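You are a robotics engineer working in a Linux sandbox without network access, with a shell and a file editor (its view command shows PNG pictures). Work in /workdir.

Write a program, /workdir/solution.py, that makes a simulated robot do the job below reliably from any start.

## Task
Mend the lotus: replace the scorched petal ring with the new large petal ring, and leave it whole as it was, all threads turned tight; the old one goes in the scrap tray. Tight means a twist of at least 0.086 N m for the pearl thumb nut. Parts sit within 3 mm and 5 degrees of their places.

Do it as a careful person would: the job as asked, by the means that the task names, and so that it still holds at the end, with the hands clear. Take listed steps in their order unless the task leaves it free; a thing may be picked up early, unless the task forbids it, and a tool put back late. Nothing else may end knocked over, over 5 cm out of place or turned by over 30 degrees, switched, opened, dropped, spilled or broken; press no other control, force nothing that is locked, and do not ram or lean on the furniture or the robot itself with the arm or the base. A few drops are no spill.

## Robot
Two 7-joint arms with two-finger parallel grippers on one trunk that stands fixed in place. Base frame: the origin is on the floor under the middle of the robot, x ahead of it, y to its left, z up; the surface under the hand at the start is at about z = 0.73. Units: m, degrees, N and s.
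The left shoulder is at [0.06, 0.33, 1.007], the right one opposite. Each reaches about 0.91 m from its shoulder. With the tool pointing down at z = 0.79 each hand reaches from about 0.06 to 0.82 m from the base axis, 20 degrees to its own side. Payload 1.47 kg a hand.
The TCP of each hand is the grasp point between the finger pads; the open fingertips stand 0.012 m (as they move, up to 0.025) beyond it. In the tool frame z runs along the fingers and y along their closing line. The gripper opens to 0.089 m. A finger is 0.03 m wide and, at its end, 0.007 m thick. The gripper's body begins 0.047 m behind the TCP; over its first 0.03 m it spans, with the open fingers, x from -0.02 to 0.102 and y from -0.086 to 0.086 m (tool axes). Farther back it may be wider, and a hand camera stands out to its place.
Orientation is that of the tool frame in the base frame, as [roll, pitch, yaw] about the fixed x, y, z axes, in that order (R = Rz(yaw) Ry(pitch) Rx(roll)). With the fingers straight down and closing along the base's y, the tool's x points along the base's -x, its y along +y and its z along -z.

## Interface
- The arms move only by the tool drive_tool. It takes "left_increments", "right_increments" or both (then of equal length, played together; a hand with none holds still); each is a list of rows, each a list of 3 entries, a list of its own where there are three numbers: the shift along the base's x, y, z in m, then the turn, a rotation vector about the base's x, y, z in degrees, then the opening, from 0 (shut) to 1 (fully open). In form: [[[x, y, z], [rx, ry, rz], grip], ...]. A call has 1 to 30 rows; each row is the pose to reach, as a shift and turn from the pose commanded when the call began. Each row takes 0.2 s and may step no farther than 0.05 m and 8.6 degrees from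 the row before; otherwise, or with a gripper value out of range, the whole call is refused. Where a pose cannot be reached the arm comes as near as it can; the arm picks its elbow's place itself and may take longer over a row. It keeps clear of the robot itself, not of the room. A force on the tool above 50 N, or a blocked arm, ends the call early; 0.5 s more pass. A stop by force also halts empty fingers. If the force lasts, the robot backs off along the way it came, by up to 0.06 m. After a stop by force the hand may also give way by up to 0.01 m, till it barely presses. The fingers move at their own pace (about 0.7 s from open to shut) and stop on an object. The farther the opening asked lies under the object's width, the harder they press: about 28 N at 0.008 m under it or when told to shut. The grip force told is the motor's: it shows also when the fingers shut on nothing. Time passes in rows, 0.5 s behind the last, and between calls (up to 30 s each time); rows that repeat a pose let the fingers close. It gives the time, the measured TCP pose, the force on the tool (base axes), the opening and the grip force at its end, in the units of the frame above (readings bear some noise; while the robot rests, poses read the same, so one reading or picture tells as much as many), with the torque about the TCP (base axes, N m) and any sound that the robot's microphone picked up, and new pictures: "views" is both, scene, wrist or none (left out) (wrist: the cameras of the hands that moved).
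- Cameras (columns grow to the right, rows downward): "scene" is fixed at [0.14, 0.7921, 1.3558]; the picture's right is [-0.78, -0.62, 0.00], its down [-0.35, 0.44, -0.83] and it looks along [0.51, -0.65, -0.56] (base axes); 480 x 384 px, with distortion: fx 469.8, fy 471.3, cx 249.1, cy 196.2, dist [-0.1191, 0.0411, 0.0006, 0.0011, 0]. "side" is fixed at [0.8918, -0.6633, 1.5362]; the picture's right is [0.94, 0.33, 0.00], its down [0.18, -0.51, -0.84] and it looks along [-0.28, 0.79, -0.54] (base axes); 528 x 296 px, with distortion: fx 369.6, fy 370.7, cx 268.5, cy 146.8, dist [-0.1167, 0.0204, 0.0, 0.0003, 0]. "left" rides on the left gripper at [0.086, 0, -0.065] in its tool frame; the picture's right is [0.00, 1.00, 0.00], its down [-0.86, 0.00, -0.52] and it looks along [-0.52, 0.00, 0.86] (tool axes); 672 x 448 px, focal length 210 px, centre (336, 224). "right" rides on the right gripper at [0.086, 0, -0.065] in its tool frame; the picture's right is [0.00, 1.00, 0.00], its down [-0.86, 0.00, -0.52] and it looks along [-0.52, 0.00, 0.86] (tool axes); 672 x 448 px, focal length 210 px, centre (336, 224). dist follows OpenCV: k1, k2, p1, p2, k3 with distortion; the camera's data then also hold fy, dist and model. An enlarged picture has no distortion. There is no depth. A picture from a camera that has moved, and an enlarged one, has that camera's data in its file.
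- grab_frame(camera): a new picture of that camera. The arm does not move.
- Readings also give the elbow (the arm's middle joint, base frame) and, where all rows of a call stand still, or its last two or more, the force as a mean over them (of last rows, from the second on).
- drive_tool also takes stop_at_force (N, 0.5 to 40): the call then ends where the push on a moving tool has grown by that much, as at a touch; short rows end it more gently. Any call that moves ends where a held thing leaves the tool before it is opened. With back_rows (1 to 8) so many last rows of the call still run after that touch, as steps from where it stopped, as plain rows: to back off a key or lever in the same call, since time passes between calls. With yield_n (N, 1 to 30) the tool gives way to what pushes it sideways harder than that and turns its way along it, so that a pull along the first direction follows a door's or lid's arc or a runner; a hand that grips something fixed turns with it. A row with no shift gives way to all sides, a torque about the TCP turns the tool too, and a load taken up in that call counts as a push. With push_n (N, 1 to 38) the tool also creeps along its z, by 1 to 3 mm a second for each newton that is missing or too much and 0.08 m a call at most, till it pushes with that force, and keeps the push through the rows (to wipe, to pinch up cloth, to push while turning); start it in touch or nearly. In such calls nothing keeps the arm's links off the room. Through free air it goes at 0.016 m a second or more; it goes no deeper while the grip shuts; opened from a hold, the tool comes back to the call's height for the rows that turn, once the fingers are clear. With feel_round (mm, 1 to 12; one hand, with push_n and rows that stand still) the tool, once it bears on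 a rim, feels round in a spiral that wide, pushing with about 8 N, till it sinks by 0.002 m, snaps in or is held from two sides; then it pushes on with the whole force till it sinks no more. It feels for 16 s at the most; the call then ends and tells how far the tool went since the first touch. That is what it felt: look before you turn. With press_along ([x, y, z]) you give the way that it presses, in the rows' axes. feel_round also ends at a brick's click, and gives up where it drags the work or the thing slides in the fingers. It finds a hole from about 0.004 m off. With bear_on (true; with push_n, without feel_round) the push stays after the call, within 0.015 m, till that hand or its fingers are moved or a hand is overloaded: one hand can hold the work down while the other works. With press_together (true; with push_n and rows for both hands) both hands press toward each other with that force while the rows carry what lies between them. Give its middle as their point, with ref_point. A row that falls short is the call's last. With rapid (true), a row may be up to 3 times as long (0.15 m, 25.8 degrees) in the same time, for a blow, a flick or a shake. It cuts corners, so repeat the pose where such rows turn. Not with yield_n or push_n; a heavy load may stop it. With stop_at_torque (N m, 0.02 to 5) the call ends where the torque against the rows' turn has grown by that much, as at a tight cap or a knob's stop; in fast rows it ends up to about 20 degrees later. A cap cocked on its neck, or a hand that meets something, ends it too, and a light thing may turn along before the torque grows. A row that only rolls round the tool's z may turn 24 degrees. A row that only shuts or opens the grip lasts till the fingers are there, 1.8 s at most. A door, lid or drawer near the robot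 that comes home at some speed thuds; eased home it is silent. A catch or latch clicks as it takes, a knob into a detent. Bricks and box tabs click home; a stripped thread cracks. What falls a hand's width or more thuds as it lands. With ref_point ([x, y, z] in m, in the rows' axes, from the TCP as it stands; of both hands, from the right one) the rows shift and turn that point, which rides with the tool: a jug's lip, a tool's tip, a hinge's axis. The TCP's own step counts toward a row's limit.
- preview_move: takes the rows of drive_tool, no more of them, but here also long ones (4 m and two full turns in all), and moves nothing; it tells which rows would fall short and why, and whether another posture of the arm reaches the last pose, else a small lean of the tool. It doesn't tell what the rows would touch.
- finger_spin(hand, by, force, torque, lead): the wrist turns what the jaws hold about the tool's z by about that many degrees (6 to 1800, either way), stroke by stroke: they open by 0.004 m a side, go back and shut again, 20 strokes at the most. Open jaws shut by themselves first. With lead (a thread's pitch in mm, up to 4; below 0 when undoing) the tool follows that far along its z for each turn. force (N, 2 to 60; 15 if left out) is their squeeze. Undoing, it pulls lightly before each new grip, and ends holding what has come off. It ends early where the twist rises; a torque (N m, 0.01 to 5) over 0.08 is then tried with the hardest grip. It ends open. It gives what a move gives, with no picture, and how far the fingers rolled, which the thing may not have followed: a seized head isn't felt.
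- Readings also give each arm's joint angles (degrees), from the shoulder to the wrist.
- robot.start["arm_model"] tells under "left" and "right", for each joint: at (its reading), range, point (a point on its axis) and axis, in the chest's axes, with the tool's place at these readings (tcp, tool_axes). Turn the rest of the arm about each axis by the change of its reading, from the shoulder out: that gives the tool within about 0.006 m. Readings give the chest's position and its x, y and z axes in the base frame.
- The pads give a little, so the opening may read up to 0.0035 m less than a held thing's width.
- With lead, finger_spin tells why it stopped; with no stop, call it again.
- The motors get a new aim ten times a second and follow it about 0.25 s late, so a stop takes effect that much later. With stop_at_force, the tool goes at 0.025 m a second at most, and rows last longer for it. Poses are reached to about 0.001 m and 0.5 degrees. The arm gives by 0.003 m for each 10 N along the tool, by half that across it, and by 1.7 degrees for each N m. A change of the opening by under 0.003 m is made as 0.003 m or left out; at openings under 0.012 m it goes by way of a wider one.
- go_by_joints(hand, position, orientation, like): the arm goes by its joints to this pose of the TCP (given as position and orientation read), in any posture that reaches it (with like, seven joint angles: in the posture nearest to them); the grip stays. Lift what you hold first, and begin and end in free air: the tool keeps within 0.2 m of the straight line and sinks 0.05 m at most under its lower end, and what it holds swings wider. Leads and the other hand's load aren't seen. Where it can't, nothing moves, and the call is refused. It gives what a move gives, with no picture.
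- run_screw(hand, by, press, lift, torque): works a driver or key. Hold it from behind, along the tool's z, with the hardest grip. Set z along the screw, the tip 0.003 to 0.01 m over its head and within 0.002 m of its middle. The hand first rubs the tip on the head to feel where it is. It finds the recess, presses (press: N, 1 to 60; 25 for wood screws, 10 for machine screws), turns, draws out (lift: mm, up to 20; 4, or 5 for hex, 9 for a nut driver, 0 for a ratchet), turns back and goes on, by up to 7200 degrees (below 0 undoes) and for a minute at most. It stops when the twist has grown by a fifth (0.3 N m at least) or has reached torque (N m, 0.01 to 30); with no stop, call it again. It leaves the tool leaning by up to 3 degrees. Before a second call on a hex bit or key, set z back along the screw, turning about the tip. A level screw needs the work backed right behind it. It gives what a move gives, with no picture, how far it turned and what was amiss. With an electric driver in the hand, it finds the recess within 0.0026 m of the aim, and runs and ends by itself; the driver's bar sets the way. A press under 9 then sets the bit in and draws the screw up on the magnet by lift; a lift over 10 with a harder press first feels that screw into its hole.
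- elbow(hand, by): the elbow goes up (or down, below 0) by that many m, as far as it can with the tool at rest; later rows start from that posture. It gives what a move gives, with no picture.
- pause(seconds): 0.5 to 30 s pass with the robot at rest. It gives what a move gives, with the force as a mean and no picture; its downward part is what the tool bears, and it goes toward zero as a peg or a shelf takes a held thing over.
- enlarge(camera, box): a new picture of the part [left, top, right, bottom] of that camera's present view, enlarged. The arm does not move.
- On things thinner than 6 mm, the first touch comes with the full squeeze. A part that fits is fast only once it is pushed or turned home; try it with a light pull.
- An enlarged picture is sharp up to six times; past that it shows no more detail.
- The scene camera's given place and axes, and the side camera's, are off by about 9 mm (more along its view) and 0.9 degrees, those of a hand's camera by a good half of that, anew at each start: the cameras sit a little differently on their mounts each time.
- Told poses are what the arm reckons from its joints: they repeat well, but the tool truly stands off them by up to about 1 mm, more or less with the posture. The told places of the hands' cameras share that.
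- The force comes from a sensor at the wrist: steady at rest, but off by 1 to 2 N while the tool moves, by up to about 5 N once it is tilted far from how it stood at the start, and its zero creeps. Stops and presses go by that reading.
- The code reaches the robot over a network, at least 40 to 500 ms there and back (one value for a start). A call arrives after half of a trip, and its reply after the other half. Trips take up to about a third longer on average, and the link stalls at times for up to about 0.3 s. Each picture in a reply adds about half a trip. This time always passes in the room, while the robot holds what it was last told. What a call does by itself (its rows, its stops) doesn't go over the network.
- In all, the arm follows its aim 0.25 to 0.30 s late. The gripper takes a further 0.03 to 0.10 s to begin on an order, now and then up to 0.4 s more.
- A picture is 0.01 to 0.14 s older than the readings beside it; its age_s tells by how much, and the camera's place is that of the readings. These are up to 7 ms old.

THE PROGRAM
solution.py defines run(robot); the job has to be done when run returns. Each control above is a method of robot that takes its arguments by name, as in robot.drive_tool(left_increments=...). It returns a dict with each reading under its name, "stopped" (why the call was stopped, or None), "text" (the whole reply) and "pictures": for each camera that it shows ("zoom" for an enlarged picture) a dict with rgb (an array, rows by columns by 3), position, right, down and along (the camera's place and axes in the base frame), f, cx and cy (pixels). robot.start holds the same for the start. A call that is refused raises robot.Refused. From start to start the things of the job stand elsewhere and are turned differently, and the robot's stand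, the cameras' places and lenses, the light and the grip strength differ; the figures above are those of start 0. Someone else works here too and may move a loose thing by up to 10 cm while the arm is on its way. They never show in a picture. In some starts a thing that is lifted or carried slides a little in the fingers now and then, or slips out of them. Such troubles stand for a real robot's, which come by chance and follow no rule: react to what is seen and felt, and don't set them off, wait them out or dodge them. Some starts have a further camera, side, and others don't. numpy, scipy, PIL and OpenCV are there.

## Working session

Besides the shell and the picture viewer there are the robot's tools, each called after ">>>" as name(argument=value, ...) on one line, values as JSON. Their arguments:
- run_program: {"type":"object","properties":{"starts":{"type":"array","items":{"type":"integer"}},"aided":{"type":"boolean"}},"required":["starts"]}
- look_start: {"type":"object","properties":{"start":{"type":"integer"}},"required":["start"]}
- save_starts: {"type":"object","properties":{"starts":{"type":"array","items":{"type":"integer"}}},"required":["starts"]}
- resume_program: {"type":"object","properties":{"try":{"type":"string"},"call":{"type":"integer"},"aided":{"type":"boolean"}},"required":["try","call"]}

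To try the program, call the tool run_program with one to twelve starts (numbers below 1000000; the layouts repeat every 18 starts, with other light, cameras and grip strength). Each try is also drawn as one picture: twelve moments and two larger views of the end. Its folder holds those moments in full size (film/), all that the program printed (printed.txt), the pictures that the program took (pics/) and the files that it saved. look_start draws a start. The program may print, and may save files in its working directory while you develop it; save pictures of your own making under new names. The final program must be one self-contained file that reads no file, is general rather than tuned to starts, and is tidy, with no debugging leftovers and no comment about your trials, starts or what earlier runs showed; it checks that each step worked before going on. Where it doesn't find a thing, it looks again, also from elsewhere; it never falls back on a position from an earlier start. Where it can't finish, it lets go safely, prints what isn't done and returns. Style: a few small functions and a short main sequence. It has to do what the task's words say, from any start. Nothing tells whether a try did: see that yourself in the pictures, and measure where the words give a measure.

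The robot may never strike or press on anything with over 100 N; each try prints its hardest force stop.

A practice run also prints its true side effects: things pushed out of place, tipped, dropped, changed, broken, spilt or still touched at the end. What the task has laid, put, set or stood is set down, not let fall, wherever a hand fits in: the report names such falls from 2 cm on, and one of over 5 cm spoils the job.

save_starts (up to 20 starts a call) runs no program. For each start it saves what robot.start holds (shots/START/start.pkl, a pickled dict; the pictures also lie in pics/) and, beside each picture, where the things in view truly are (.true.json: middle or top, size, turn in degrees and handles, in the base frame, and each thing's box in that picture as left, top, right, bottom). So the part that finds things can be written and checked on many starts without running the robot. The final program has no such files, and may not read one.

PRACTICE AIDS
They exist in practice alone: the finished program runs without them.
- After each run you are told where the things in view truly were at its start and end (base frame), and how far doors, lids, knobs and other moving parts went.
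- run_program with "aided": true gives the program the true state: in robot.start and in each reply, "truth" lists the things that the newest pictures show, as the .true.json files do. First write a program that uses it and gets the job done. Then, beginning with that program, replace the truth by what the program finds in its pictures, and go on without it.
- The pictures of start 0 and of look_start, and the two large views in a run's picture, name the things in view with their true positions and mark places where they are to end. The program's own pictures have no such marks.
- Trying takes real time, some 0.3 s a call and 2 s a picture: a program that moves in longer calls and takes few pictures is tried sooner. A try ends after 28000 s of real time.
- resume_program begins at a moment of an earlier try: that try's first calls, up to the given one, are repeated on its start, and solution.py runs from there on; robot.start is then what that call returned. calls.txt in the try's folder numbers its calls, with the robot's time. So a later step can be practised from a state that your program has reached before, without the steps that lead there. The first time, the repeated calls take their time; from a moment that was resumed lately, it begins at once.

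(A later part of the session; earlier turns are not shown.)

```bash
cd /workdir && cat c_job.py
```

```text
# ---------------------------------------------------------------- the hand and its camera

OPEN = 0.0887
LOW_LEAN, HIGH_LEAN = -60, 20
EASY_TWIST = 35


def down(yaw, lean=0.0):
    """The hand pointing down; a positive lean lowers its camera's side."""
    return about('z', yaw) * about('y', 180 - lean)


def heading(at):
    return np.degrees(np.arctan2(at[1] - SHOULDER[1], at[0] - SHOULDER[0]))


def twist(pose):
    """The hand's yaw from the arm's heading; the wrist allows 15 to 345 degrees."""
    return (pose.yaw - heading(pose.at)) % 360


def overhead(x, y, z, twisted=EASY_TWIST):
    at = np.array([x, y, z])
    return Pose(at, down(heading(at) + twisted))


def pointing(at, turn, distance):
    """The pose that points the fingers at a point from some distance."""
    return Pose(at - turn.apply(UP * distance), turn)


def to_wrist(pose):
    return pose.place(-0.247 * UP) - SHOULDER


def within_reach(pose):
    """The pose, drawn toward the shoulder if the wrist would be too far from it."""
    wrist = to_wrist(pose)
    beyond = np.hypot(*wrist[:2]) - 0.076 - np.sqrt(max(0, 0.632 ** 2 - wrist[2] ** 2))
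    return pose.shifted(-unit(wrist * LEVEL) * max(0, beyond))


def route(start, end, step=0.035):
    """Poses a row apart that lead from one pose to another, turning the wrist the way that it can go."""
    swing = twist(end) + heading(end.at) - twist(start) - heading(start.at)
    tip = (about('z', -swing) * end.turn * start.turn.inv()).as_rotvec(degrees=True)
    count = int(np.linalg.norm(end.at - start.at) / step + (abs(swing) + np.linalg.norm(tip)) / 8) + 1
    for share in np.arange(1, count + 1) / count:
        turn = about('z', share * swing) * Rotation.from_rotvec(share * tip, degrees=True) * start.turn
        yield within_reach(Pose(start.at + share * (end.at - start.at), turn))


def finger_length(opening):
    lengths = [24.6, 25.3, 25, 24.3, 23.3, 21.8, 18.8, 12.5]
    return np.interp(opening / MM, [0, 19, 28, 38, 48, 58, 70, 89], lengths) * MM


def hand_points(opening):
    """Points all over the fingers, body, wrist and camera, in the tool's frame."""
    half, tip = opening / 2 / MM, finger_length(opening) / MM
    flank = [(12, half + 8, tip), (15, half + 8, tip - 3), (15, half + 15, 0), (20, half + 45, -30),
             (40, 55, -55), (45, 45, -100), (45, 45, -280)]
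    ribs = flank, np.multiply(flank, [-1, 1, 1]), [(40, 18, -47), (105, 18, -47), (105, 18, -90)]
    points = np.concatenate([np.r_[rib, resample(rib, 15)] for rib in ribs]) * MM
    return np.concatenate([points * [1, across, 1] for across in np.linspace(-1, 1, 5)])


class Hand:
    """A hand, with the part that it holds (load) and that part's pose in the tool's frame (hold)."""

    def __init__(self, robot, side):
        self.robot, self.side, self.load, self.hold = robot, side, None, None
        self.last = {}          # where things were last held or seen
        self.dropped = set()    # parts that slipped and have not been set down since
        self.adopt(robot.start)

    def adopt(self, reply):
        self.reply = reply
        self.aim = self.pose
        if not self.load:
            self.opening = min(OPEN, self.read('grip_width'))

    def read(self, name):
        return np.array(self.reply[f'{self.side}_{name}'], float)

    @property
    def pose(self):
        return Pose(self.read('position'), Rotation.from_euler('xyz', self.read('orientation'), degrees=True))

    @property
    def force(self):
        return self.read('ft_force')

    def holds(self, part):
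        return self.read('finger_force') > 8 and abs(self.read('grip_width') - part.width) < 5 * MM

    def play(self, rows, trust=0.0, **options):
        """Play rows of shift, turn and opening, and tell whether they ran out; trust weighs the pose read then."""
        increments = [[shift.tolist(), turn.tolist(), float(min(1, opening / OPEN))] for shift, turn, opening in rows]
        self.reply = self.robot.drive_tool(**{f'{self.side}_increments': increments}, views='none', **options)
        shift, turn, self.opening = rows[-1]
        aim = self.aim.nudged(np.r_[shift / MM, turn])
        off, askew = aim.step_to(self.pose)
        arrived = not self.reply['stopped'] and np.linalg.norm(off) < 6 * MM and np.linalg.norm(askew) < 6
        self.aim = aim.nudged(np.r_[off / MM, askew] * trust) if arrived else self.pose
        if self.load:
            self.check_load()
        return arrived

    def check_load(self):
        part = self.load
        self.last[part] = self.pose * self.hold
        if not self.holds(part):
            self.load = None
            self.dropped.add(part)
            raise Slipped(f'the {part.name} slipped out of the fingers')

    def follow(self, poses, trust=0.3, **options):
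        return self.play([(*self.aim.step_to(pose), self.opening) for pose in poses], trust, **options)

    def go(self, goal, step=0.035, **options):
        """Move to a pose nearby, and tell whether it was reached."""
        return self.follow(route(self.aim, goal, step), **options)

    def move(self, *stops):
        """Move through some poses in free air."""
        poses = [pose for start, end in zip((self.aim,) + stops, stops) for pose in route(start, end)]
        for first in range(0, len(poses), 18):
            if len(stops) > 1:
                self.mind_elbow()
            if not self.follow(poses[first:first + 18]):
                raise Mishap('the hand was held up on its way')

    def mind_elbow(self):
        """Raise the elbow if it has wandered to one side."""
        if abs((self.read('elbow') - SHOULDER) @ unit(np.cross(to_wrist(self.pose), UP))) > 0.06:
            self.reply = self.robot.elbow(hand=self.side, by=0.25)

    def shift(self, by, **options):
        return self.go(self.aim.shifted(by), trust=0, **options)

    def grip(self, opening):
        if abs(opening - self.opening) > MM:
            self.play([(NONE, NONE, opening)] * 2)

    def release(self):
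        part, self.load = self.load, None
        self.dropped.discard(part)
        self.grip(part.width + 0.012)


class Camera:
    """The camera on a hand."""

    def __init__(self, hand):
        self.hand, self.correction = hand, Pose(NONE, UNTURNED)
        self.lens = View(hand.reply['pictures'][hand.side], self.correction)
        self.lens.camera = hand.pose.inv() * self.lens.camera

    def wide(self):
        hand = self.hand
        nearest = hand.pose.place(np.array([0.035, 0, 0.04] if hand.load else [0.02, 0, 0.026]))
        return View(hand.robot.grab_frame(camera=hand.side)['pictures'][hand.side], self.correction, nearest)

    def close(self, point, radius):
        """An enlarged view of what lies round a point."""
        point = self.hand.pose.inv().place(point)
        half = int(np.clip(self.lens.scale(point) * radius / MM, 38, 220)) // 2 * np.array([3, 2])
        middle = np.clip(self.lens.project(point), half, self.lens.size - half).astype(int)
        reply = self.hand.robot.enlarge(camera=self.hand.side, box=np.r_[middle - half, middle + half].tolist())
        return View(reply['pictures']['zoom'], self.correction)

    def calibrate(self):
        """Find how the camera sits on its mount from where it shows the fingers; tell whether that worked."""
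        self.hand.grip(0.04)
        tool = self.hand.pose
        view = self.close(tool.at, 0.033)
        guesses = [tool.shifted(view.camera.turn.apply(np.array(offset) * MM))
                   for offset in product((-8, 0, 8), (-8, 0, 8), range(-20, 21, 3))]
        score, seen = fit(view, fingers_shape(self.hand.read('grip_width')), guesses, 0.006, [9, 9, 9, 1, 1, 1])
        if score > 0.6:
            self.correction = view.camera.inv() * tool * seen.inv() * view.camera
            self.lens.camera = self.lens.camera * self.correction
        return score > 0.6


# ---------------------------------------------------------------- getting about

CARRY = TABLE + 0.19
NUT_FOOT = TABLE + 0.11
STEM_TIP = NUT_FOOT + 0.008
OVER_LOTUS = NUT_FOOT + 0.053
LOTUS_OUTLINE = [(0.057, 0.02), (0.04, 0.045), (0.03, 0.1), (0.01, 0.13)]       # radius and height
USUAL_POSTURE = [17, -5, 0, 100, 0, 85, -155]
LOOKOUTS = [overhead(0.52, 0.2, 1.08, 22), overhead(0.64, 0.17, 1.04, 22), overhead(0.38, 0.12, 1.0),
            overhead(0.6, 0.1, 0.98, 180), overhead(0.55, -0.05, 1.0), overhead(0.52, 0.33, 1.0),
            overhead(0.4, -0.05, 0.98, 90), overhead(0.42, 0.3, 0.98, 300)]


class Bench:
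    """The working hand, its camera, and what is known of the things on the table."""

    def __init__(self, robot):
        self.hand = Hand(robot, 'left')
        self.camera, self.table, self.last = Camera(self.hand), Table(), self.hand.last
        self.stem = None        # the tight nut's foot
        self.seats = {}         # where the parts belong on the stem
        self.failures = []      # poses of the hand at which something went wrong
        self.misses = 0         # failed tries in a row at picking a part up
        self.strokes = 0        # that it took to get the nut off
        self.tight = False


def clearance(bench, points, but=None):
    """How far points keep from the lotus, the tray's wall and the loose parts but one."""
    height, gaps = points[..., 2] - TABLE, []
    for radius, top in LOTUS_OUTLINE:
        gaps.append(np.maximum(apart(points, bench.stem) - radius, height - top))
    for thing, pose in bench.last.items():
        if thing is TRAY:
            gaps.append(np.maximum(abs(off_middle(pose, points) - 0.05) - 0.003, height - 0.024))
        elif thing is not but:
            gaps.append(np.maximum(apart(points, pose.place(MIDDLE)) - thing.radius, height - 0.022))
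    return np.min(gaps, 0)


def off_middle(tray, points):
    return abs(tray.inv().place(points)[..., :2]).max(-1)


def straddles_tray(bench, points):
    """Whether some points lie on both sides of the tray's wall."""
    low = points[points[:, 2] < TABLE + 0.024]
    return TRAY in bench.last and len(set(off_middle(bench.last[TRAY], low) < 0.05)) > 1


def awkwardness(pose, favourite=EASY_TWIST):
    """A penalty for a pose that the arm reaches badly, or with its wrist low and out toward the furniture."""
    turned, wrist, steep = twist(pose), to_wrist(pose), pose.tilt < 147
    least, most, nearest = (65, 125, 0.48) if steep else (15, 345, 0.38)
    strain = 4 * apart(within_reach(pose).at, pose.at) + max(0, nearest - np.linalg.norm(wrist))
    strain += 3 * steep * max(0, wrist[1])
    return 0.1 * abs(turned - favourite) + 1000 * (not least < turned < most) + strain / MM


def likeness(pose, other):
    shift, turn = pose.step_to(other)
    return max(0, 1 - np.linalg.norm(turn) / 40) * (np.linalg.norm(shift) < 0.07)


def kept_over(pose, points, floor):
    """The pose, raised if some of its points would lie under a floor."""
    return pose.shifted(UP * (floor - pose.place(points)[:, 2].min(initial=floor)))


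def roomiest(bench, options, opening, part=None, favourite=EASY_TWIST, ignored=None):
    """Of (penalty, pose) options for the hand, the pose that best keeps it clear of all but a part."""
    table, hull, ignored = bench.table, hand_points(opening), ignored or part
    to_things = table.to_things(ignored, bench.last.get(ignored))
    least, best = np.inf, None
    for penalty, pose in sorted(options, key=lambda option: option[0]):
        if penalty < least:
            raised = kept_over(pose, hull, TABLE)
            points = raised.place(hull)
            gaps = np.min([np.maximum(table.under(to_things, points), 0.5 * (points[:, 2] - TABLE - 0.026)),
                           table.under(table.to_tall, points), clearance(bench, points, part)], 0) / MM
            penalty += 2 * max(0, 20 - gaps.min()) + 10 * np.maximum(0, 6 - gaps).sum()
            penalty += 5000 * straddles_tray(bench, points)
            penalty += 4 * (raised.at - pose.at)[2] / MM + awkwardness(raised, favourite)
            penalty += 150 * sum(likeness(raised, failure) for failure in bench.failures[-12:])
            least, best = (penalty, raised) if penalty < least else (least, best)
    return best


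def travel(bench, goal):
    """Go to a pose above all things, and turn the wrist at the end of the way that has more room."""
    start = bench.hand.aim
    height = OVER_LOTUS if apart(start.at, goal.at) < 0.01 and not bench.hand.load else CARRY
    ends = [within_reach(pose.raised_to(max(height, pose.at[2]))) for pose in (start, goal)]
    roomy = max(ends, key=lambda pose: bench.table.under(bench.table.to_tall, pose.at)).at
    stops = [ends[0], *[overhead(*roomy, twist(pose)) for pose in ends], ends[1]]
    bench.hand.move(*[stop for last, stop in zip([start] + stops, stops) if not stop.is_near(last)], goal)


def go_home(hand):
    """Rise, and go to the first lookout in the arm's usual posture."""
    home = LOOKOUTS[0]
    hand.go(hand.aim.raised_to(max(home.at[2], hand.aim.at[2])))
    hand.adopt(hand.robot.go_by_joints(hand=hand.side, position=home.at.tolist(), like=USUAL_POSTURE,
                                       orientation=home.turn.as_euler('xyz', degrees=True).tolist()))


def vantage(bench, at):
    """A pose that points the hand, and with it the camera, at a place on the table."""
    hand, place = bench.hand, at * LEVEL + UP * TABLE
    options = [(lean, pointing(place, down(yaw, lean), (CARRY - TABLE) / np.cos(np.radians(lean))))
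               for yaw in range(0, 360, 15) for lean in (0, 10, 20, 30)]
    return roomiest(bench, options, hand.opening, favourite=twist(hand.aim) if hand.load else EASY_TWIST)


def survey(bench, pose):
    """Bring the map up to date from a pose."""
    travel(bench, pose)
    view = bench.camera.wide()
    bench.table.update(view)
    return view


# ---------------------------------------------------------------- finding things

ON_STEM, ON_TABLE, LOOSE = [2, 2, 1, 1.5, 1.5, 5], [3, 3, 1.5, 2, 2, 5], [3, 3, 4, 5, 5, 5]
LOOK_ALIKES = {NUT: [POD], POD: [NUT], NEW: [OLD], OLD: [NEW, SILVER]}
UPPER_PARTS, SOLID_PARTS = (NUT, POD, CROWN, SMALL, SILVER), (NUT, POD)


def has_colour(bench, view, part, pose):
    shown = sample(colours(view.rgb), view.project(pose.place(part.shape.skin[None, ::20]))).mean((0, 1))
    own, *others = (np.linalg.norm((shown - bench.table.colour - one.colour) / [0.15, 0.45, 1.2])
                    for one in [part] + LOOK_ALIKES.get(part, []))
    return own < min([2] + others)


def recognise(bench, thing, guesses, reach, spread):
    """Look closely for a thing near some poses; give its pose if its outline and colour are there."""
    view = bench.camera.close(guesses[0].place(MIDDLE), thing.radius + reach + 0.01)
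    if thing is TRAY:
        rough = [pose for _, pose in slide(view, thing.shape, guesses, reach, 1.0, 0.3)[:3]]
        return next((pose for score, pose in slide(view, thing.shape, rough, 3 * MM, 1.0, 0.3) if score > 0.6), None)
    enough, (score, pose) = 0.2 if thing is OLD else 0.45, fit(view, thing.shape, guesses, reach, spread)
< truncated lines 332-473 >
...rasps(part, pose), opening, part)
    hand.grip(opening)
    travel(bench, planned.shifted(UP * 0.03))
    guesses = [Pose(pose.at + UP * rise * MM, about('z', spin) * pose.turn)
               for rise in (0, 2, 4, 7) for spin in (0, -4, 4)]
    seen = recognise(bench, part, guesses, 0.008, ON_TABLE) or bench.misses > 1 and pose
    if not seen:
        raise Mishap(f'the {part.name} is no longer where it was')
    grasp = seen.levelled(MIDDLE) * pose.levelled(MIDDLE).inv() * planned
    grasp = kept_over(grasp, hand_points(opening), max(TABLE, seen.place(part.shape.skin)[:, 2].min()) - MM)
    if apart(within_reach(grasp).at, grasp.at) > 0.003:
        raise Mishap(f'the {part.name} lies out of reach')
    close_on(hand, part, seen, grasp)
    hand.move(hand.aim.shifted(UP * 0.012))


def push_out(bench, part, pose):
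    """Push a hemmed-in part into the open with the edge of the shut fingers."""
    hand, middle = bench.hand, pose.place(MIDDLE) * LEVEL + UP * (TABLE + 0.008)
    to_things, options = bench.table.to_things(part, pose), []
    for angle in range(0, 360, 10):
        path = middle + polar(np.linspace(0.01, 0.04, 4), angle, 0)
        room = min(0.04, bench.table.under(to_things, path[-1])) + min(0.03, clearance(bench, path, part).min())
        into_base = max(0, min(0.08, apart(middle, bench.stem)) - apart(path, bench.stem).min())
        penalty = 2 * (0.07 - room + 50 * into_base + max(0, apart(path[-1], SHOULDER) - 0.65)) / MM
        behind = middle - polar(part.radius + 0.02, angle, 0)
        options += [(penalty + abs(lean), pointing(behind, down(angle + side, lean), finger_length(0)))
                    for side in (0, 180) for lean in (-20, -10, 0, 10, 20)]
    start = roomiest(bench, options, 0, part)
    way = unit((middle - start.place(UP * finger_length(0))) * LEVEL) * 0.045
    hand.grip(0)
    travel(bench, start.shifted(UP * 0.025))
    if hand.go(start, step=0.005, stop_at_force=3) and hand.shift(way, step=0.004, stop_at_force=5):
        bench.last[part] = pose.shifted(way)
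    hand.move(hand.aim.shifted(UP * 0.03))


def take(bench, part, pose):
    """Take a part from where it is; one that was missed twice is first pushed into the open."""
    if is_on_stem(bench, pose):
        return take_off(bench, part, pose)
    survey(bench, vantage(bench, pose.at))
    bench.misses += 1
    if bench.misses % 3 == 0:
        push_out(bench, part, pose)
        raise Mishap(f'the {part.name} had to be pushed into the open')
    pick_up(bench, part, pose)
    bench.misses = 0


# ---------------------------------------------------------------- putting

def free_spots(bench):
    """Bare places near the lotus, on the robot's side of it, the best first."""
    table, cells = bench.table, bench.table.cells
    room = np.minimum(distance_to(table.kind != BARE), clearance(bench, cells, bench.hand.load))
    from_stem = apart(cells, bench.stem)
    faults = [10 * (0.07 - room), 10 * (0.135 - from_stem), 3 * (abs(apart(cells, SHOULDER) - 0.49) - 0.1),
              2 * (0.2 - table.to_tall), cells[..., 0] - bench.stem[0] + 0.06]
    return table.peaks(1 / (from_stem + np.maximum(0, faults).sum(0)), 0.04, 0)


def releases(hand, spots):
    """(penalty, pose) of the hand for setting its part on one of some spots: upright, or else on its side."""
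    lying = [resting(hand.load, NONE, down(0, lean) * hand.hold.turn) for lean in range(LOW_LEAN, HIGH_LEAN + 1, 5)]
    tilts = [(pose.tilt if pose.tilt < 32 else 50 + abs(pose.tilt - 88), pose * hand.hold.inv()) for pose in lying]
    tilts = [(tilt + (180 - pose.tilt) / 10, pose) for tilt, pose in tilts]
    for (tilt, pose), yaw in product(sorted(tilts, key=lambda option: option[0])[:7], range(0, 360, 15)):
        turned = Pose(NONE, about('z', yaw)) * pose
        yield from ((3 * tilt + 5 * rank, turned.shifted(spot)) for rank, spot in enumerate(spots))


def set_down(bench, spots, inside=None):
    """Set the held part down on the best of some spots, and let go once it rests there."""
    hand, part = bench.hand, bench.hand.load
    goal = roomiest(bench, releases(hand, spots), part.width + 0.012, part, twist(hand.aim), inside)
    travel(bench, goal.shifted(UP * 0.014))
    if hand.go(goal.shifted(-UP * 0.012), step=0.002, stop_at_force=2) or hand.pose.at[2] > goal.at[2] + 0.009:
        raise Mishap(f'the {part.name} did not come to rest where it should')
    hand.release()
    hand.move(hand.aim.shifted(UP * 0.02))


def park(bench):
    survey(bench, vantage(bench, free_spots(bench)[0]))
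    set_down(bench, free_spots(bench))


def hover(bench):
    """The hand's pose that holds its part upright just over the stem's tip, turned as it belongs."""
    part = bench.hand.load
    feet = [Pose(bench.stem, about('z', bench.seats[part].yaw + spin)).raised_to(STEM_TIP + 0.007)
            for spin in np.arange(0, 360, 10 if part is NUT else part.period)]
    return min((foot * bench.hand.hold.inv() for foot in feet), key=awkwardness)


def over_stem(bench):
    """Bring the held part over the stem, as the camera shows it in the fingers; give the force read in free air."""
    hand, part = bench.hand, bench.hand.load
    travel(bench, hover(bench).shifted(UP * 0.005))
    guesses = [(hand.pose * hand.hold).shifted(UP * rise * MM) for rise in (0, -2.5, 2.5, -5, 5, -7.5, 7.5)]
    seen = recognise(bench, part, guesses, 0.008, LOOSE)
    if seen:
        hand.hold = hand.pose.inv() * (seen if seen.tilt > 3 else seen.levelled())
    if not seen or 180 - hover(bench).tilt > (5 if part is NUT else 12):
        raise Mishap(f'the {part.name} sits askew in the fingers')
    hand.move(hover(bench))
    return hand.force


def feel_down(hand, depth, zero):
    """Lower the held part over the stem's tip, giving way sideways, and searching round where it is blocked."""
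    start = hand.aim.at
    search = (polar(1 + turn // 360, turn, 0) * MM for turn in range(0, 6000, 137))
    for _ in range(40):
        push, left = hand.force - zero, hand.aim.at[2] - start[2] + depth
        side, sideways = push * LEVEL, np.hypot(*push[:2])
        if push[2] > 2:
            hand.shift(UP * 2.5 * MM)
            hand.shift(unit(side) * 0.6 * MM if sideways > 0.7 else (start + next(search) - hand.aim.at) * LEVEL)
        elif left < 0.1 * MM and sideways < 1.5:
            return
        else:
            hand.shift(side * 0.18 * MM * (sideways > 0.8) - UP * np.clip(left, 0, 2 * MM) * (sideways < 2))
    raise Mishap(f'the {hand.load.name} does not go onto the stem')


def put_on(bench):
    """Slide the held part down the stem until it rests on what is below."""
    hand, part = bench.hand, bench.hand.load
    zero = over_stem(bench)
    seat = hand.aim.at[2] - (hand.aim * hand.hold).at[2] + NUT_FOOT + part.seat
    hand.shift(-UP * 0.004)
    feel_down(hand, 0.014, zero)
    if hand.go(hand.aim.raised_to(seat + 0.003), step=0.004, trust=0, stop_at_force=4):
        hand.go(hand.aim.raised_to(seat - 0.004), step=0.001, trust=0, stop_at_force=2)
    hand.release()
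    hand.move(hand.aim.raised_to(OVER_LOTUS))


# ---------------------------------------------------------------- the nut

PITCH = 0.0008
WOUND, UNWOUND = 25, 325        # the wrist's twist at the ends of a stroke
TIGHT = 0.13                    # N m, half as much again as the task asks


def stroke(hand, to, axis, lead=PITCH, **options):
    """Roll the hand about an upright axis to some twist, following a thread."""
    swing, arm = to - twist(hand.aim), hand.aim.at - axis
    rows = [(about('z', angle).apply(arm) - arm + UP * lead * angle / 360, UP * angle, hand.opening)
            for angle in np.linspace(0, swing, int(abs(swing) / 23) + 2)[1:]]
    return hand.play(rows, **options)


def regrip(bench, to):
    """Take the nut anew, with the wrist wound back to some twist."""
    hand = bench.hand
    hand.load = None
    hand.grip(NUT.width + 0.009)
    hand.shift((bench.stem - hand.aim.at) * LEVEL)
    stroke(hand, to, bench.stem, lead=0)
    hand.grip(NUT.width - 0.009)
    if not hand.holds(NUT):
        raise Mishap(f'the fingers missed the {NUT.name}')
    hand.load, hand.hold = NUT, hand.hold.shifted(-hand.hold.at * LEVEL)


def is_threaded(hand, zero):
    """Pull lightly on the held nut, and tell whether the thread holds it."""
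    ease(hand, zero)
    start = hand.aim
    for _ in range(4):
        hand.shift(UP * 1.5 * MM)
        if (hand.force - zero)[2] < -3.5:
            hand.go(start, trust=0)
            return True
    return False


def unscrew(bench, zero):
    hand, bench.tight = bench.hand, False
    for count in range(1, 16):
        regrip(bench, WOUND)
        stroke(hand, UNWOUND, hand.aim.at)
        if not is_threaded(hand, zero):
            bench.strokes = bench.strokes or count
            return
    hand.release()
    raise Mishap(f'the {NUT.name} does not come off')


def start_thread(bench):
    """Rest the held nut on the stem, turn it back and then forward, and tell whether the thread has taken it."""
    hand = bench.hand
    zero = over_stem(bench)
    hand.shift(-UP * 0.004)
    for _ in range(14):
        push = hand.force - zero
        if push[2] < 2:
            hand.shift(push * LEVEL * 0.15 * MM * (np.hypot(*push[:2]) > 0.8) - UP * MM)
    for to, lead in ((UNWOUND, 0), (WOUND, PITCH)):
        stroke(hand, to, (hand.aim * hand.hold).at, lead)
    return is_threaded(hand, zero)


def screw_on(bench):
    hand = bench.hand
    if not any(start_thread(bench) for _ in range(3)):
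        raise Mishap(f'the {NUT.name} does not take to the thread')
    for _ in range(bench.strokes - 3):
        regrip(bench, UNWOUND)
        if not stroke(hand, WOUND, hand.aim.at, stop_at_torque=0.06):
            break
    hand.load = None
    for _ in range(4):
        if not bench.tight:
            hand.adopt(hand.robot.finger_spin(hand=hand.side, by=1100, force=20, lead=PITCH / MM, torque=TIGHT))
            bench.tight = 'rose to the torque' in str(hand.reply['stopped'])
    hand.grip(NUT.width + 0.014)
    hand.move(hand.aim.raised_to(OVER_LOTUS))


# ---------------------------------------------------------------- the job

REBUILT = (NEW, SILVER, SMALL, CROWN, POD, NUT)


def is_seated(bench, part, pose, slack=1.0):
    seat = bench.seats[part]
    turned = 0 if part is NUT else wrapped(pose.yaw - seat.yaw, part.period)
    off = max(abs(pose.at[2] - seat.at[2]) / 0.002, pose.tilt / 3, abs(turned) / 2.5)
    return is_on_stem(bench, pose) and off < slack and (bench.tight or part is not NUT)


def clear(bench, part):
    """A step toward having a part stand on the table, away from the lotus; True once it does."""
    pose = whereabouts(bench, part)
    around = bench.table.under(bench.table.kind, pose.at + polar(part.radius + 0.02, range(0, 360, 20), 0))
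    if pose.tilt < 15 and apart(pose.at, bench.stem) > 0.1 and np.mean(around > TAKEN) > 0.7:
        return True
    take(bench, part, pose)
    park(bench)


def scrap(bench, part):
    """A step toward having a part laid in the scrap tray; True once it is, or has fallen in beyond the fingers."""
    tray, pose = find(bench, TRAY), whereabouts(bench, part)
    inside = off_middle(tray, pose.at) < 0.025 and pose.place(MIDDLE)[2] < TABLE + 0.022
    if inside and (part not in bench.hand.dropped or bench.misses > 1):
        return True
    take(bench, part, pose)
    if pose.tilt > 35:
        return park(bench)
    set_down(bench, [find(bench, TRAY).at + UP * 0.004], inside=TRAY)


def mount(bench, part):
    """A step toward having a part seated on the lotus; True once it is."""
    pose = whereabouts(bench, part)
    if is_seated(bench, part, pose):
        return True
    try:
        take(bench, part, pose)
        (park if pose.tilt > 35 else screw_on if part is NUT else put_on)(bench)
    except Slipped as mishap:
        print(f'{mishap}; it may have moved the part below')
        recover(bench, part)
        insist(clear, bench, part)
        if part is not REBUILT[0]:
            insist(mount, bench, REBUILT[REBUILT.index(part) - 1])


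def recover(bench, part):
    """After a mishap: start afresh from above, with nothing in the hand."""
    hand = bench.hand
    if not hand.load:
        hand.grip(max(hand.opening, part.width + 0.012))
    go_home(hand)
    if hand.load:
        park(bench)


def insist(step, bench, thing, tries=16):
    """Repeat a step until it finds its goal reached."""
    trouble, bench.misses = None, 0
    for _ in range(tries):
        try:
            if trouble:
                recover(bench, thing)
            trouble = None
            if step(bench, thing):
                return
        except (Mishap, bench.hand.robot.Refused) as mishap:
            trouble = mishap
            bench.failures.append(bench.hand.aim)
            print(f'{mishap}; trying again')
    raise Unfinished(trouble or f'the {thing.name} does not stay where it is put')


def get_ready(bench, robot):
    """Move the idle hand aside, and bring the working one over the table with its camera calibrated."""
    idle = Hand(robot, 'right')
    way = np.array([0.38, -0.32, 1.1]) - idle.aim.at
    idle.play([(way * share, UP * -45 * share, OPEN) for share in np.linspace(0, 1, 21)[1:]])
    go_home(bench.hand)
    for lookout in LOOKOUTS:
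        travel(bench, lookout)
        if bench.camera.calibrate():
            return
    raise Unfinished('the camera does not show the fingers clearly')


def take_apart(bench, parts):
    for part in parts:
        insist(clear, bench, part)


def put_together(bench, parts):
    for part in parts:
        insist(mount, bench, part)


def check_lotus(bench, lowest):
    """Look the lotus over down to some part, and put on anew what has shifted; True once nothing has."""
    poses = inspect(bench, UPPER_PARTS + (lowest,))
    wrong = [k for k, (part, pose) in enumerate(poses.items()) if not is_seated(bench, part, pose, 1.5)]
    parts = list(poses)[:max(wrong, default=-1) + 1]
    take_apart(bench, parts)
    put_together(bench, parts[::-1])
    return not parts


def withdraw(bench):
    """Leave nothing in the hand, and the hand clear of all things."""
    try:
        if bench.hand.load:
            park(bench)
        go_home(bench.hand)
    except (Unfinished, Mishap, bench.hand.robot.Refused) as trouble:
        print(f'The hand could not be cleared: {trouble}.')


def run(robot):
    bench = Bench(robot)
    try:
        get_ready(bench, robot)
        insist(find_lotus, bench, NUT)
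        insist(find, bench, NEW)
        insist(find, bench, TRAY)
        take_apart(bench, UPPER_PARTS)
        insist(scrap, bench, OLD)
        put_together(bench, REBUILT)
        insist(check_lotus, bench, NEW, tries=3)
        insist(scrap, bench, OLD)
        print('The lotus is mended, and the scorched ring lies in the scrap tray.')
    except (Unfinished, Mishap, robot.Refused) as trouble:
        print(f'The job is not done: {trouble}.')
    withdraw(bench)
```

```bash
cd /workdir && sed -n 330,476p c_job.py
```

```text
        return next((pose for score, pose in slide(view, thing.shape, rough, 3 * MM, 1.0, 0.3) if score > 0.6), None)
    enough, (score, pose) = 0.2 if thing is OLD else 0.45, fit(view, thing.shape, guesses, reach, spread)
    if enough / 3 < score < enough:
        enough, (score, pose) = enough + 0.1, fit(view, thing.shape, leaning(pose), 0.004, LOOSE)
    return pose if score > enough and has_colour(bench, view, thing, pose) else None


def find(bench, thing):
    """Look for a thing on the table: where it was last, and then from several lookouts."""
    last = [bench.last[thing].place(MIDDLE) * LEVEL + UP * TABLE] if thing in bench.last else []
    turns = standing(thing) + ([] if thing is TRAY else toppled(thing))
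    for lookout in [vantage(bench, place) for place in last] + LOOKOUTS:
        view = survey(bench, lookout)
        for place in last + bench.table.likely(view, thing.colour, thing.radius, 0.01, *last):
            guesses = [resting(thing, place, turn) for turn in turns]
            if pose := recognise(bench, thing, guesses, 0.008 + thing.radius / 2, ON_TABLE):
                bench.last[thing] = kept_over(pose, thing.shape.skin, TABLE)
                return bench.last[thing]
    raise Unfinished(f'the {thing.name} is not to be seen')


def is_on_stem(bench, pose):
    return apart(pose.at, bench.stem) < 0.005 and pose.at[2] > TABLE + 0.04


def look_at_stem(bench, part):
    """The pose of a part if it is on the stem, whether seated or caught higher up."""
    bench.hand.grip(max(0.04, part.width + 0.012))
    heights = np.arange(NUT_FOOT + part.seat, STEM_TIP + MM, 0.003)
    for twisted, tried, spread in ((35, heights[:1], ON_STEM), (35, heights, LOOSE), (95, heights, LOOSE)):
        travel(bench, overhead(*bench.stem[:2], OVER_LOTUS, twisted))
        guesses = [Pose(bench.stem, turn).raised_to(height) for height in tried for turn in standing(part)]
        pose = recognise(bench, part, guesses, 0.005, spread)
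        if pose and is_on_stem(bench, pose):
            bench.last[part] = pose
            return pose


def whereabouts(bench, part):
    maybe_on_stem = apart(bench.last[part].at, bench.stem) < 0.05 or part in bench.hand.dropped
    return maybe_on_stem and look_at_stem(bench, part) or find(bench, part)


def inspect(bench, parts):
    """The poses of the lotus's parts from the top down, each as far as those above it leave it in sight."""
    bench.hand.grip(0.06)
    travel(bench, overhead(*bench.stem[:2], OVER_LOTUS))
    view, poses, cover = bench.camera.close(bench.stem - UP * 0.015, 0.042), {}, np.zeros((0, 3))
    for part in parts:
        foot = (poses[NUT].at if poses else bench.stem) * LEVEL + UP * (NUT_FOOT + part.seat)
        skin, normals = np.r_[part.shape.skin, cover - foot], np.r_[part.shape.normals, 0 * cover]
        score, poses[part] = fit(view, part.shape._replace(skin=skin, normals=normals),
                                 [Pose(foot, turn) for turn in standing(part)], 0.002 if poses else 0.012, ON_STEM)
        if score < 0.3:
            raise Mishap(f'the {part.name} is not to be seen on the lotus')
        cover = np.r_[cover, poses[part].place(part.shape.skin)]
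    return poses


def note_seats(bench):
    """Note how the parts sit; the large ring's petals belong between those of the next."""
    bench.seats = inspect(bench, UPPER_PARTS)
    bench.stem = np.mean([seat.at for seat in bench.seats.values()], 0) * LEVEL + UP * NUT_FOOT
    bench.last.update(bench.seats)
    staggered = about('z', bench.seats[SILVER].yaw + NEW.period / 2)
    bench.last[OLD] = bench.seats[NEW] = Pose(bench.stem + UP * NEW.seat, staggered)


def find_lotus(bench, top):
    """Find the lotus by its golden crown and its top part."""
    for lookout in LOOKOUTS:
        view = survey(bench, lookout)
        for place in bench.table.likely(view, GOLD, CROWN.radius, 0.095):
            if pose := recognise(bench, top, [Pose(place, UNTURNED).raised_to(NUT_FOOT)], 0.025, ON_STEM):
                bench.stem = pose.at
                note_seats(bench)
                return True
    raise Unfinished('the lotus is not to be seen')


# ---------------------------------------------------------------- taking

def grasps(part, pose, leans=range(-HIGH_LEAN, HIGH_LEAN + 1, 5)):
    """(penalty, pose) of the hand for the ways to take a part; a fallen one is best taken so as to be stood up."""
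    axis = pose.turn.apply(UP)
    if abs(axis[2]) > 0.8:
        yaws = pose.yaw + part.flat + np.arange(0, 360, part.period if part.period < 360 else 20)
    else:
        sides = [0, 180, -15, 15, 165, 195] + [90, 270] * (part in SOLID_PARTS)
        yaws = np.degrees(np.arctan2(axis[1], axis[0])) + sides
    height, off_centre = (part.bite + 0.006, 0) if axis[2] > 0.8 else (part.belt, min(0.008, part.radius - 0.01))
    for yaw, lean, aside in product(yaws, leans, [0] if part.flat else [0, -8, 8]):
        turn, pad = down(yaw, lean), [aside * MM or np.sign(lean) * off_centre, 0, finger_length(part.width) - 0.006]
        x, y, z = turn.inv().apply(axis)
        upright, by_its_ends = np.degrees(np.arctan2(-x, -z)), abs(y) > 0.7
        left_over = 50 if by_its_ends else abs(upright - np.clip(upright, LOW_LEAN, HIGH_LEAN))
        point = pose.place(MIDDLE if by_its_ends else UP * height)
        point[2] = max(point[2], TABLE + 0.007)
        yield abs(lean) + 4 * abs(aside) + 3 * left_over + 50 * abs(y), Pose(point - turn.apply(pad), turn)


def ease(hand, zero):
    """Give way to a push from the side."""
    for _ in range(4):
        side = (hand.force - zero) * LEVEL
        if np.linalg.norm(side) > 1.8:
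            hand.shift(side * 0.18 * MM)


def close_on(hand, part, pose, grasp):
    """Go down to a grasp with care and grip; give the force that the free hand read there."""
    hand.move(grasp.raised_to(hand.aim.at[2]))
    zero = hand.force
    if not hand.go(grasp, step=0.005, stop_at_force=4) or (hand.force - zero)[2] > 1.5:
        if hand.pose.at[2] > grasp.at[2] + 0.005:
            raise Mishap(f'the fingers met something on the way to the {part.name}')
        hand.move(hand.pose.shifted(UP * 1.3 * MM))
    zero = hand.force
    hand.grip(part.width - (0.005 if part in SOLID_PARTS else 0.003))
    if not hand.holds(part):
        raise Mishap(f'the fingers missed the {part.name}')
    hold = hand.pose.inv() * pose
    hand.load, hand.hold = part, hold.shifted(np.array([0, -hold.place(UP * part.belt)[1], 0]))
    return zero


def take_off(bench, part, pose):
    """Take a part off the stem."""
    hand = bench.hand
    _, grasp = min(grasps(part, pose.levelled(), [0]), key=lambda option: option[0] + awkwardness(option[1]))
    hand.grip(part.width + 0.012)
    zero = close_on(hand, part, pose, grasp)
    ease(hand, zero)
    if part is NUT:
        unscrew(bench, zero)
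    if not hand.shift(UP * (STEM_TIP + 0.003 - (hand.aim * hand.hold).at[2]), step=0.005, stop_at_force=10):
        hand.release()
        raise Mishap(f'the {part.name} sticks on the stem')


def pick_up(bench, part, pose):
    """Take a part from the table, after a last look from just above it, where a neighbour may hide it."""
    hand, opening = bench.hand, part.width + 0.014
    planned = roomiest(bench, grasps(part, pose), opening, part)
    hand.grip(opening)
    travel(bench, planned.shifted(UP * 0.03))
    guesses = [Pose(pose.at + UP * rise * MM, about('z', spin) * pose.turn)
```

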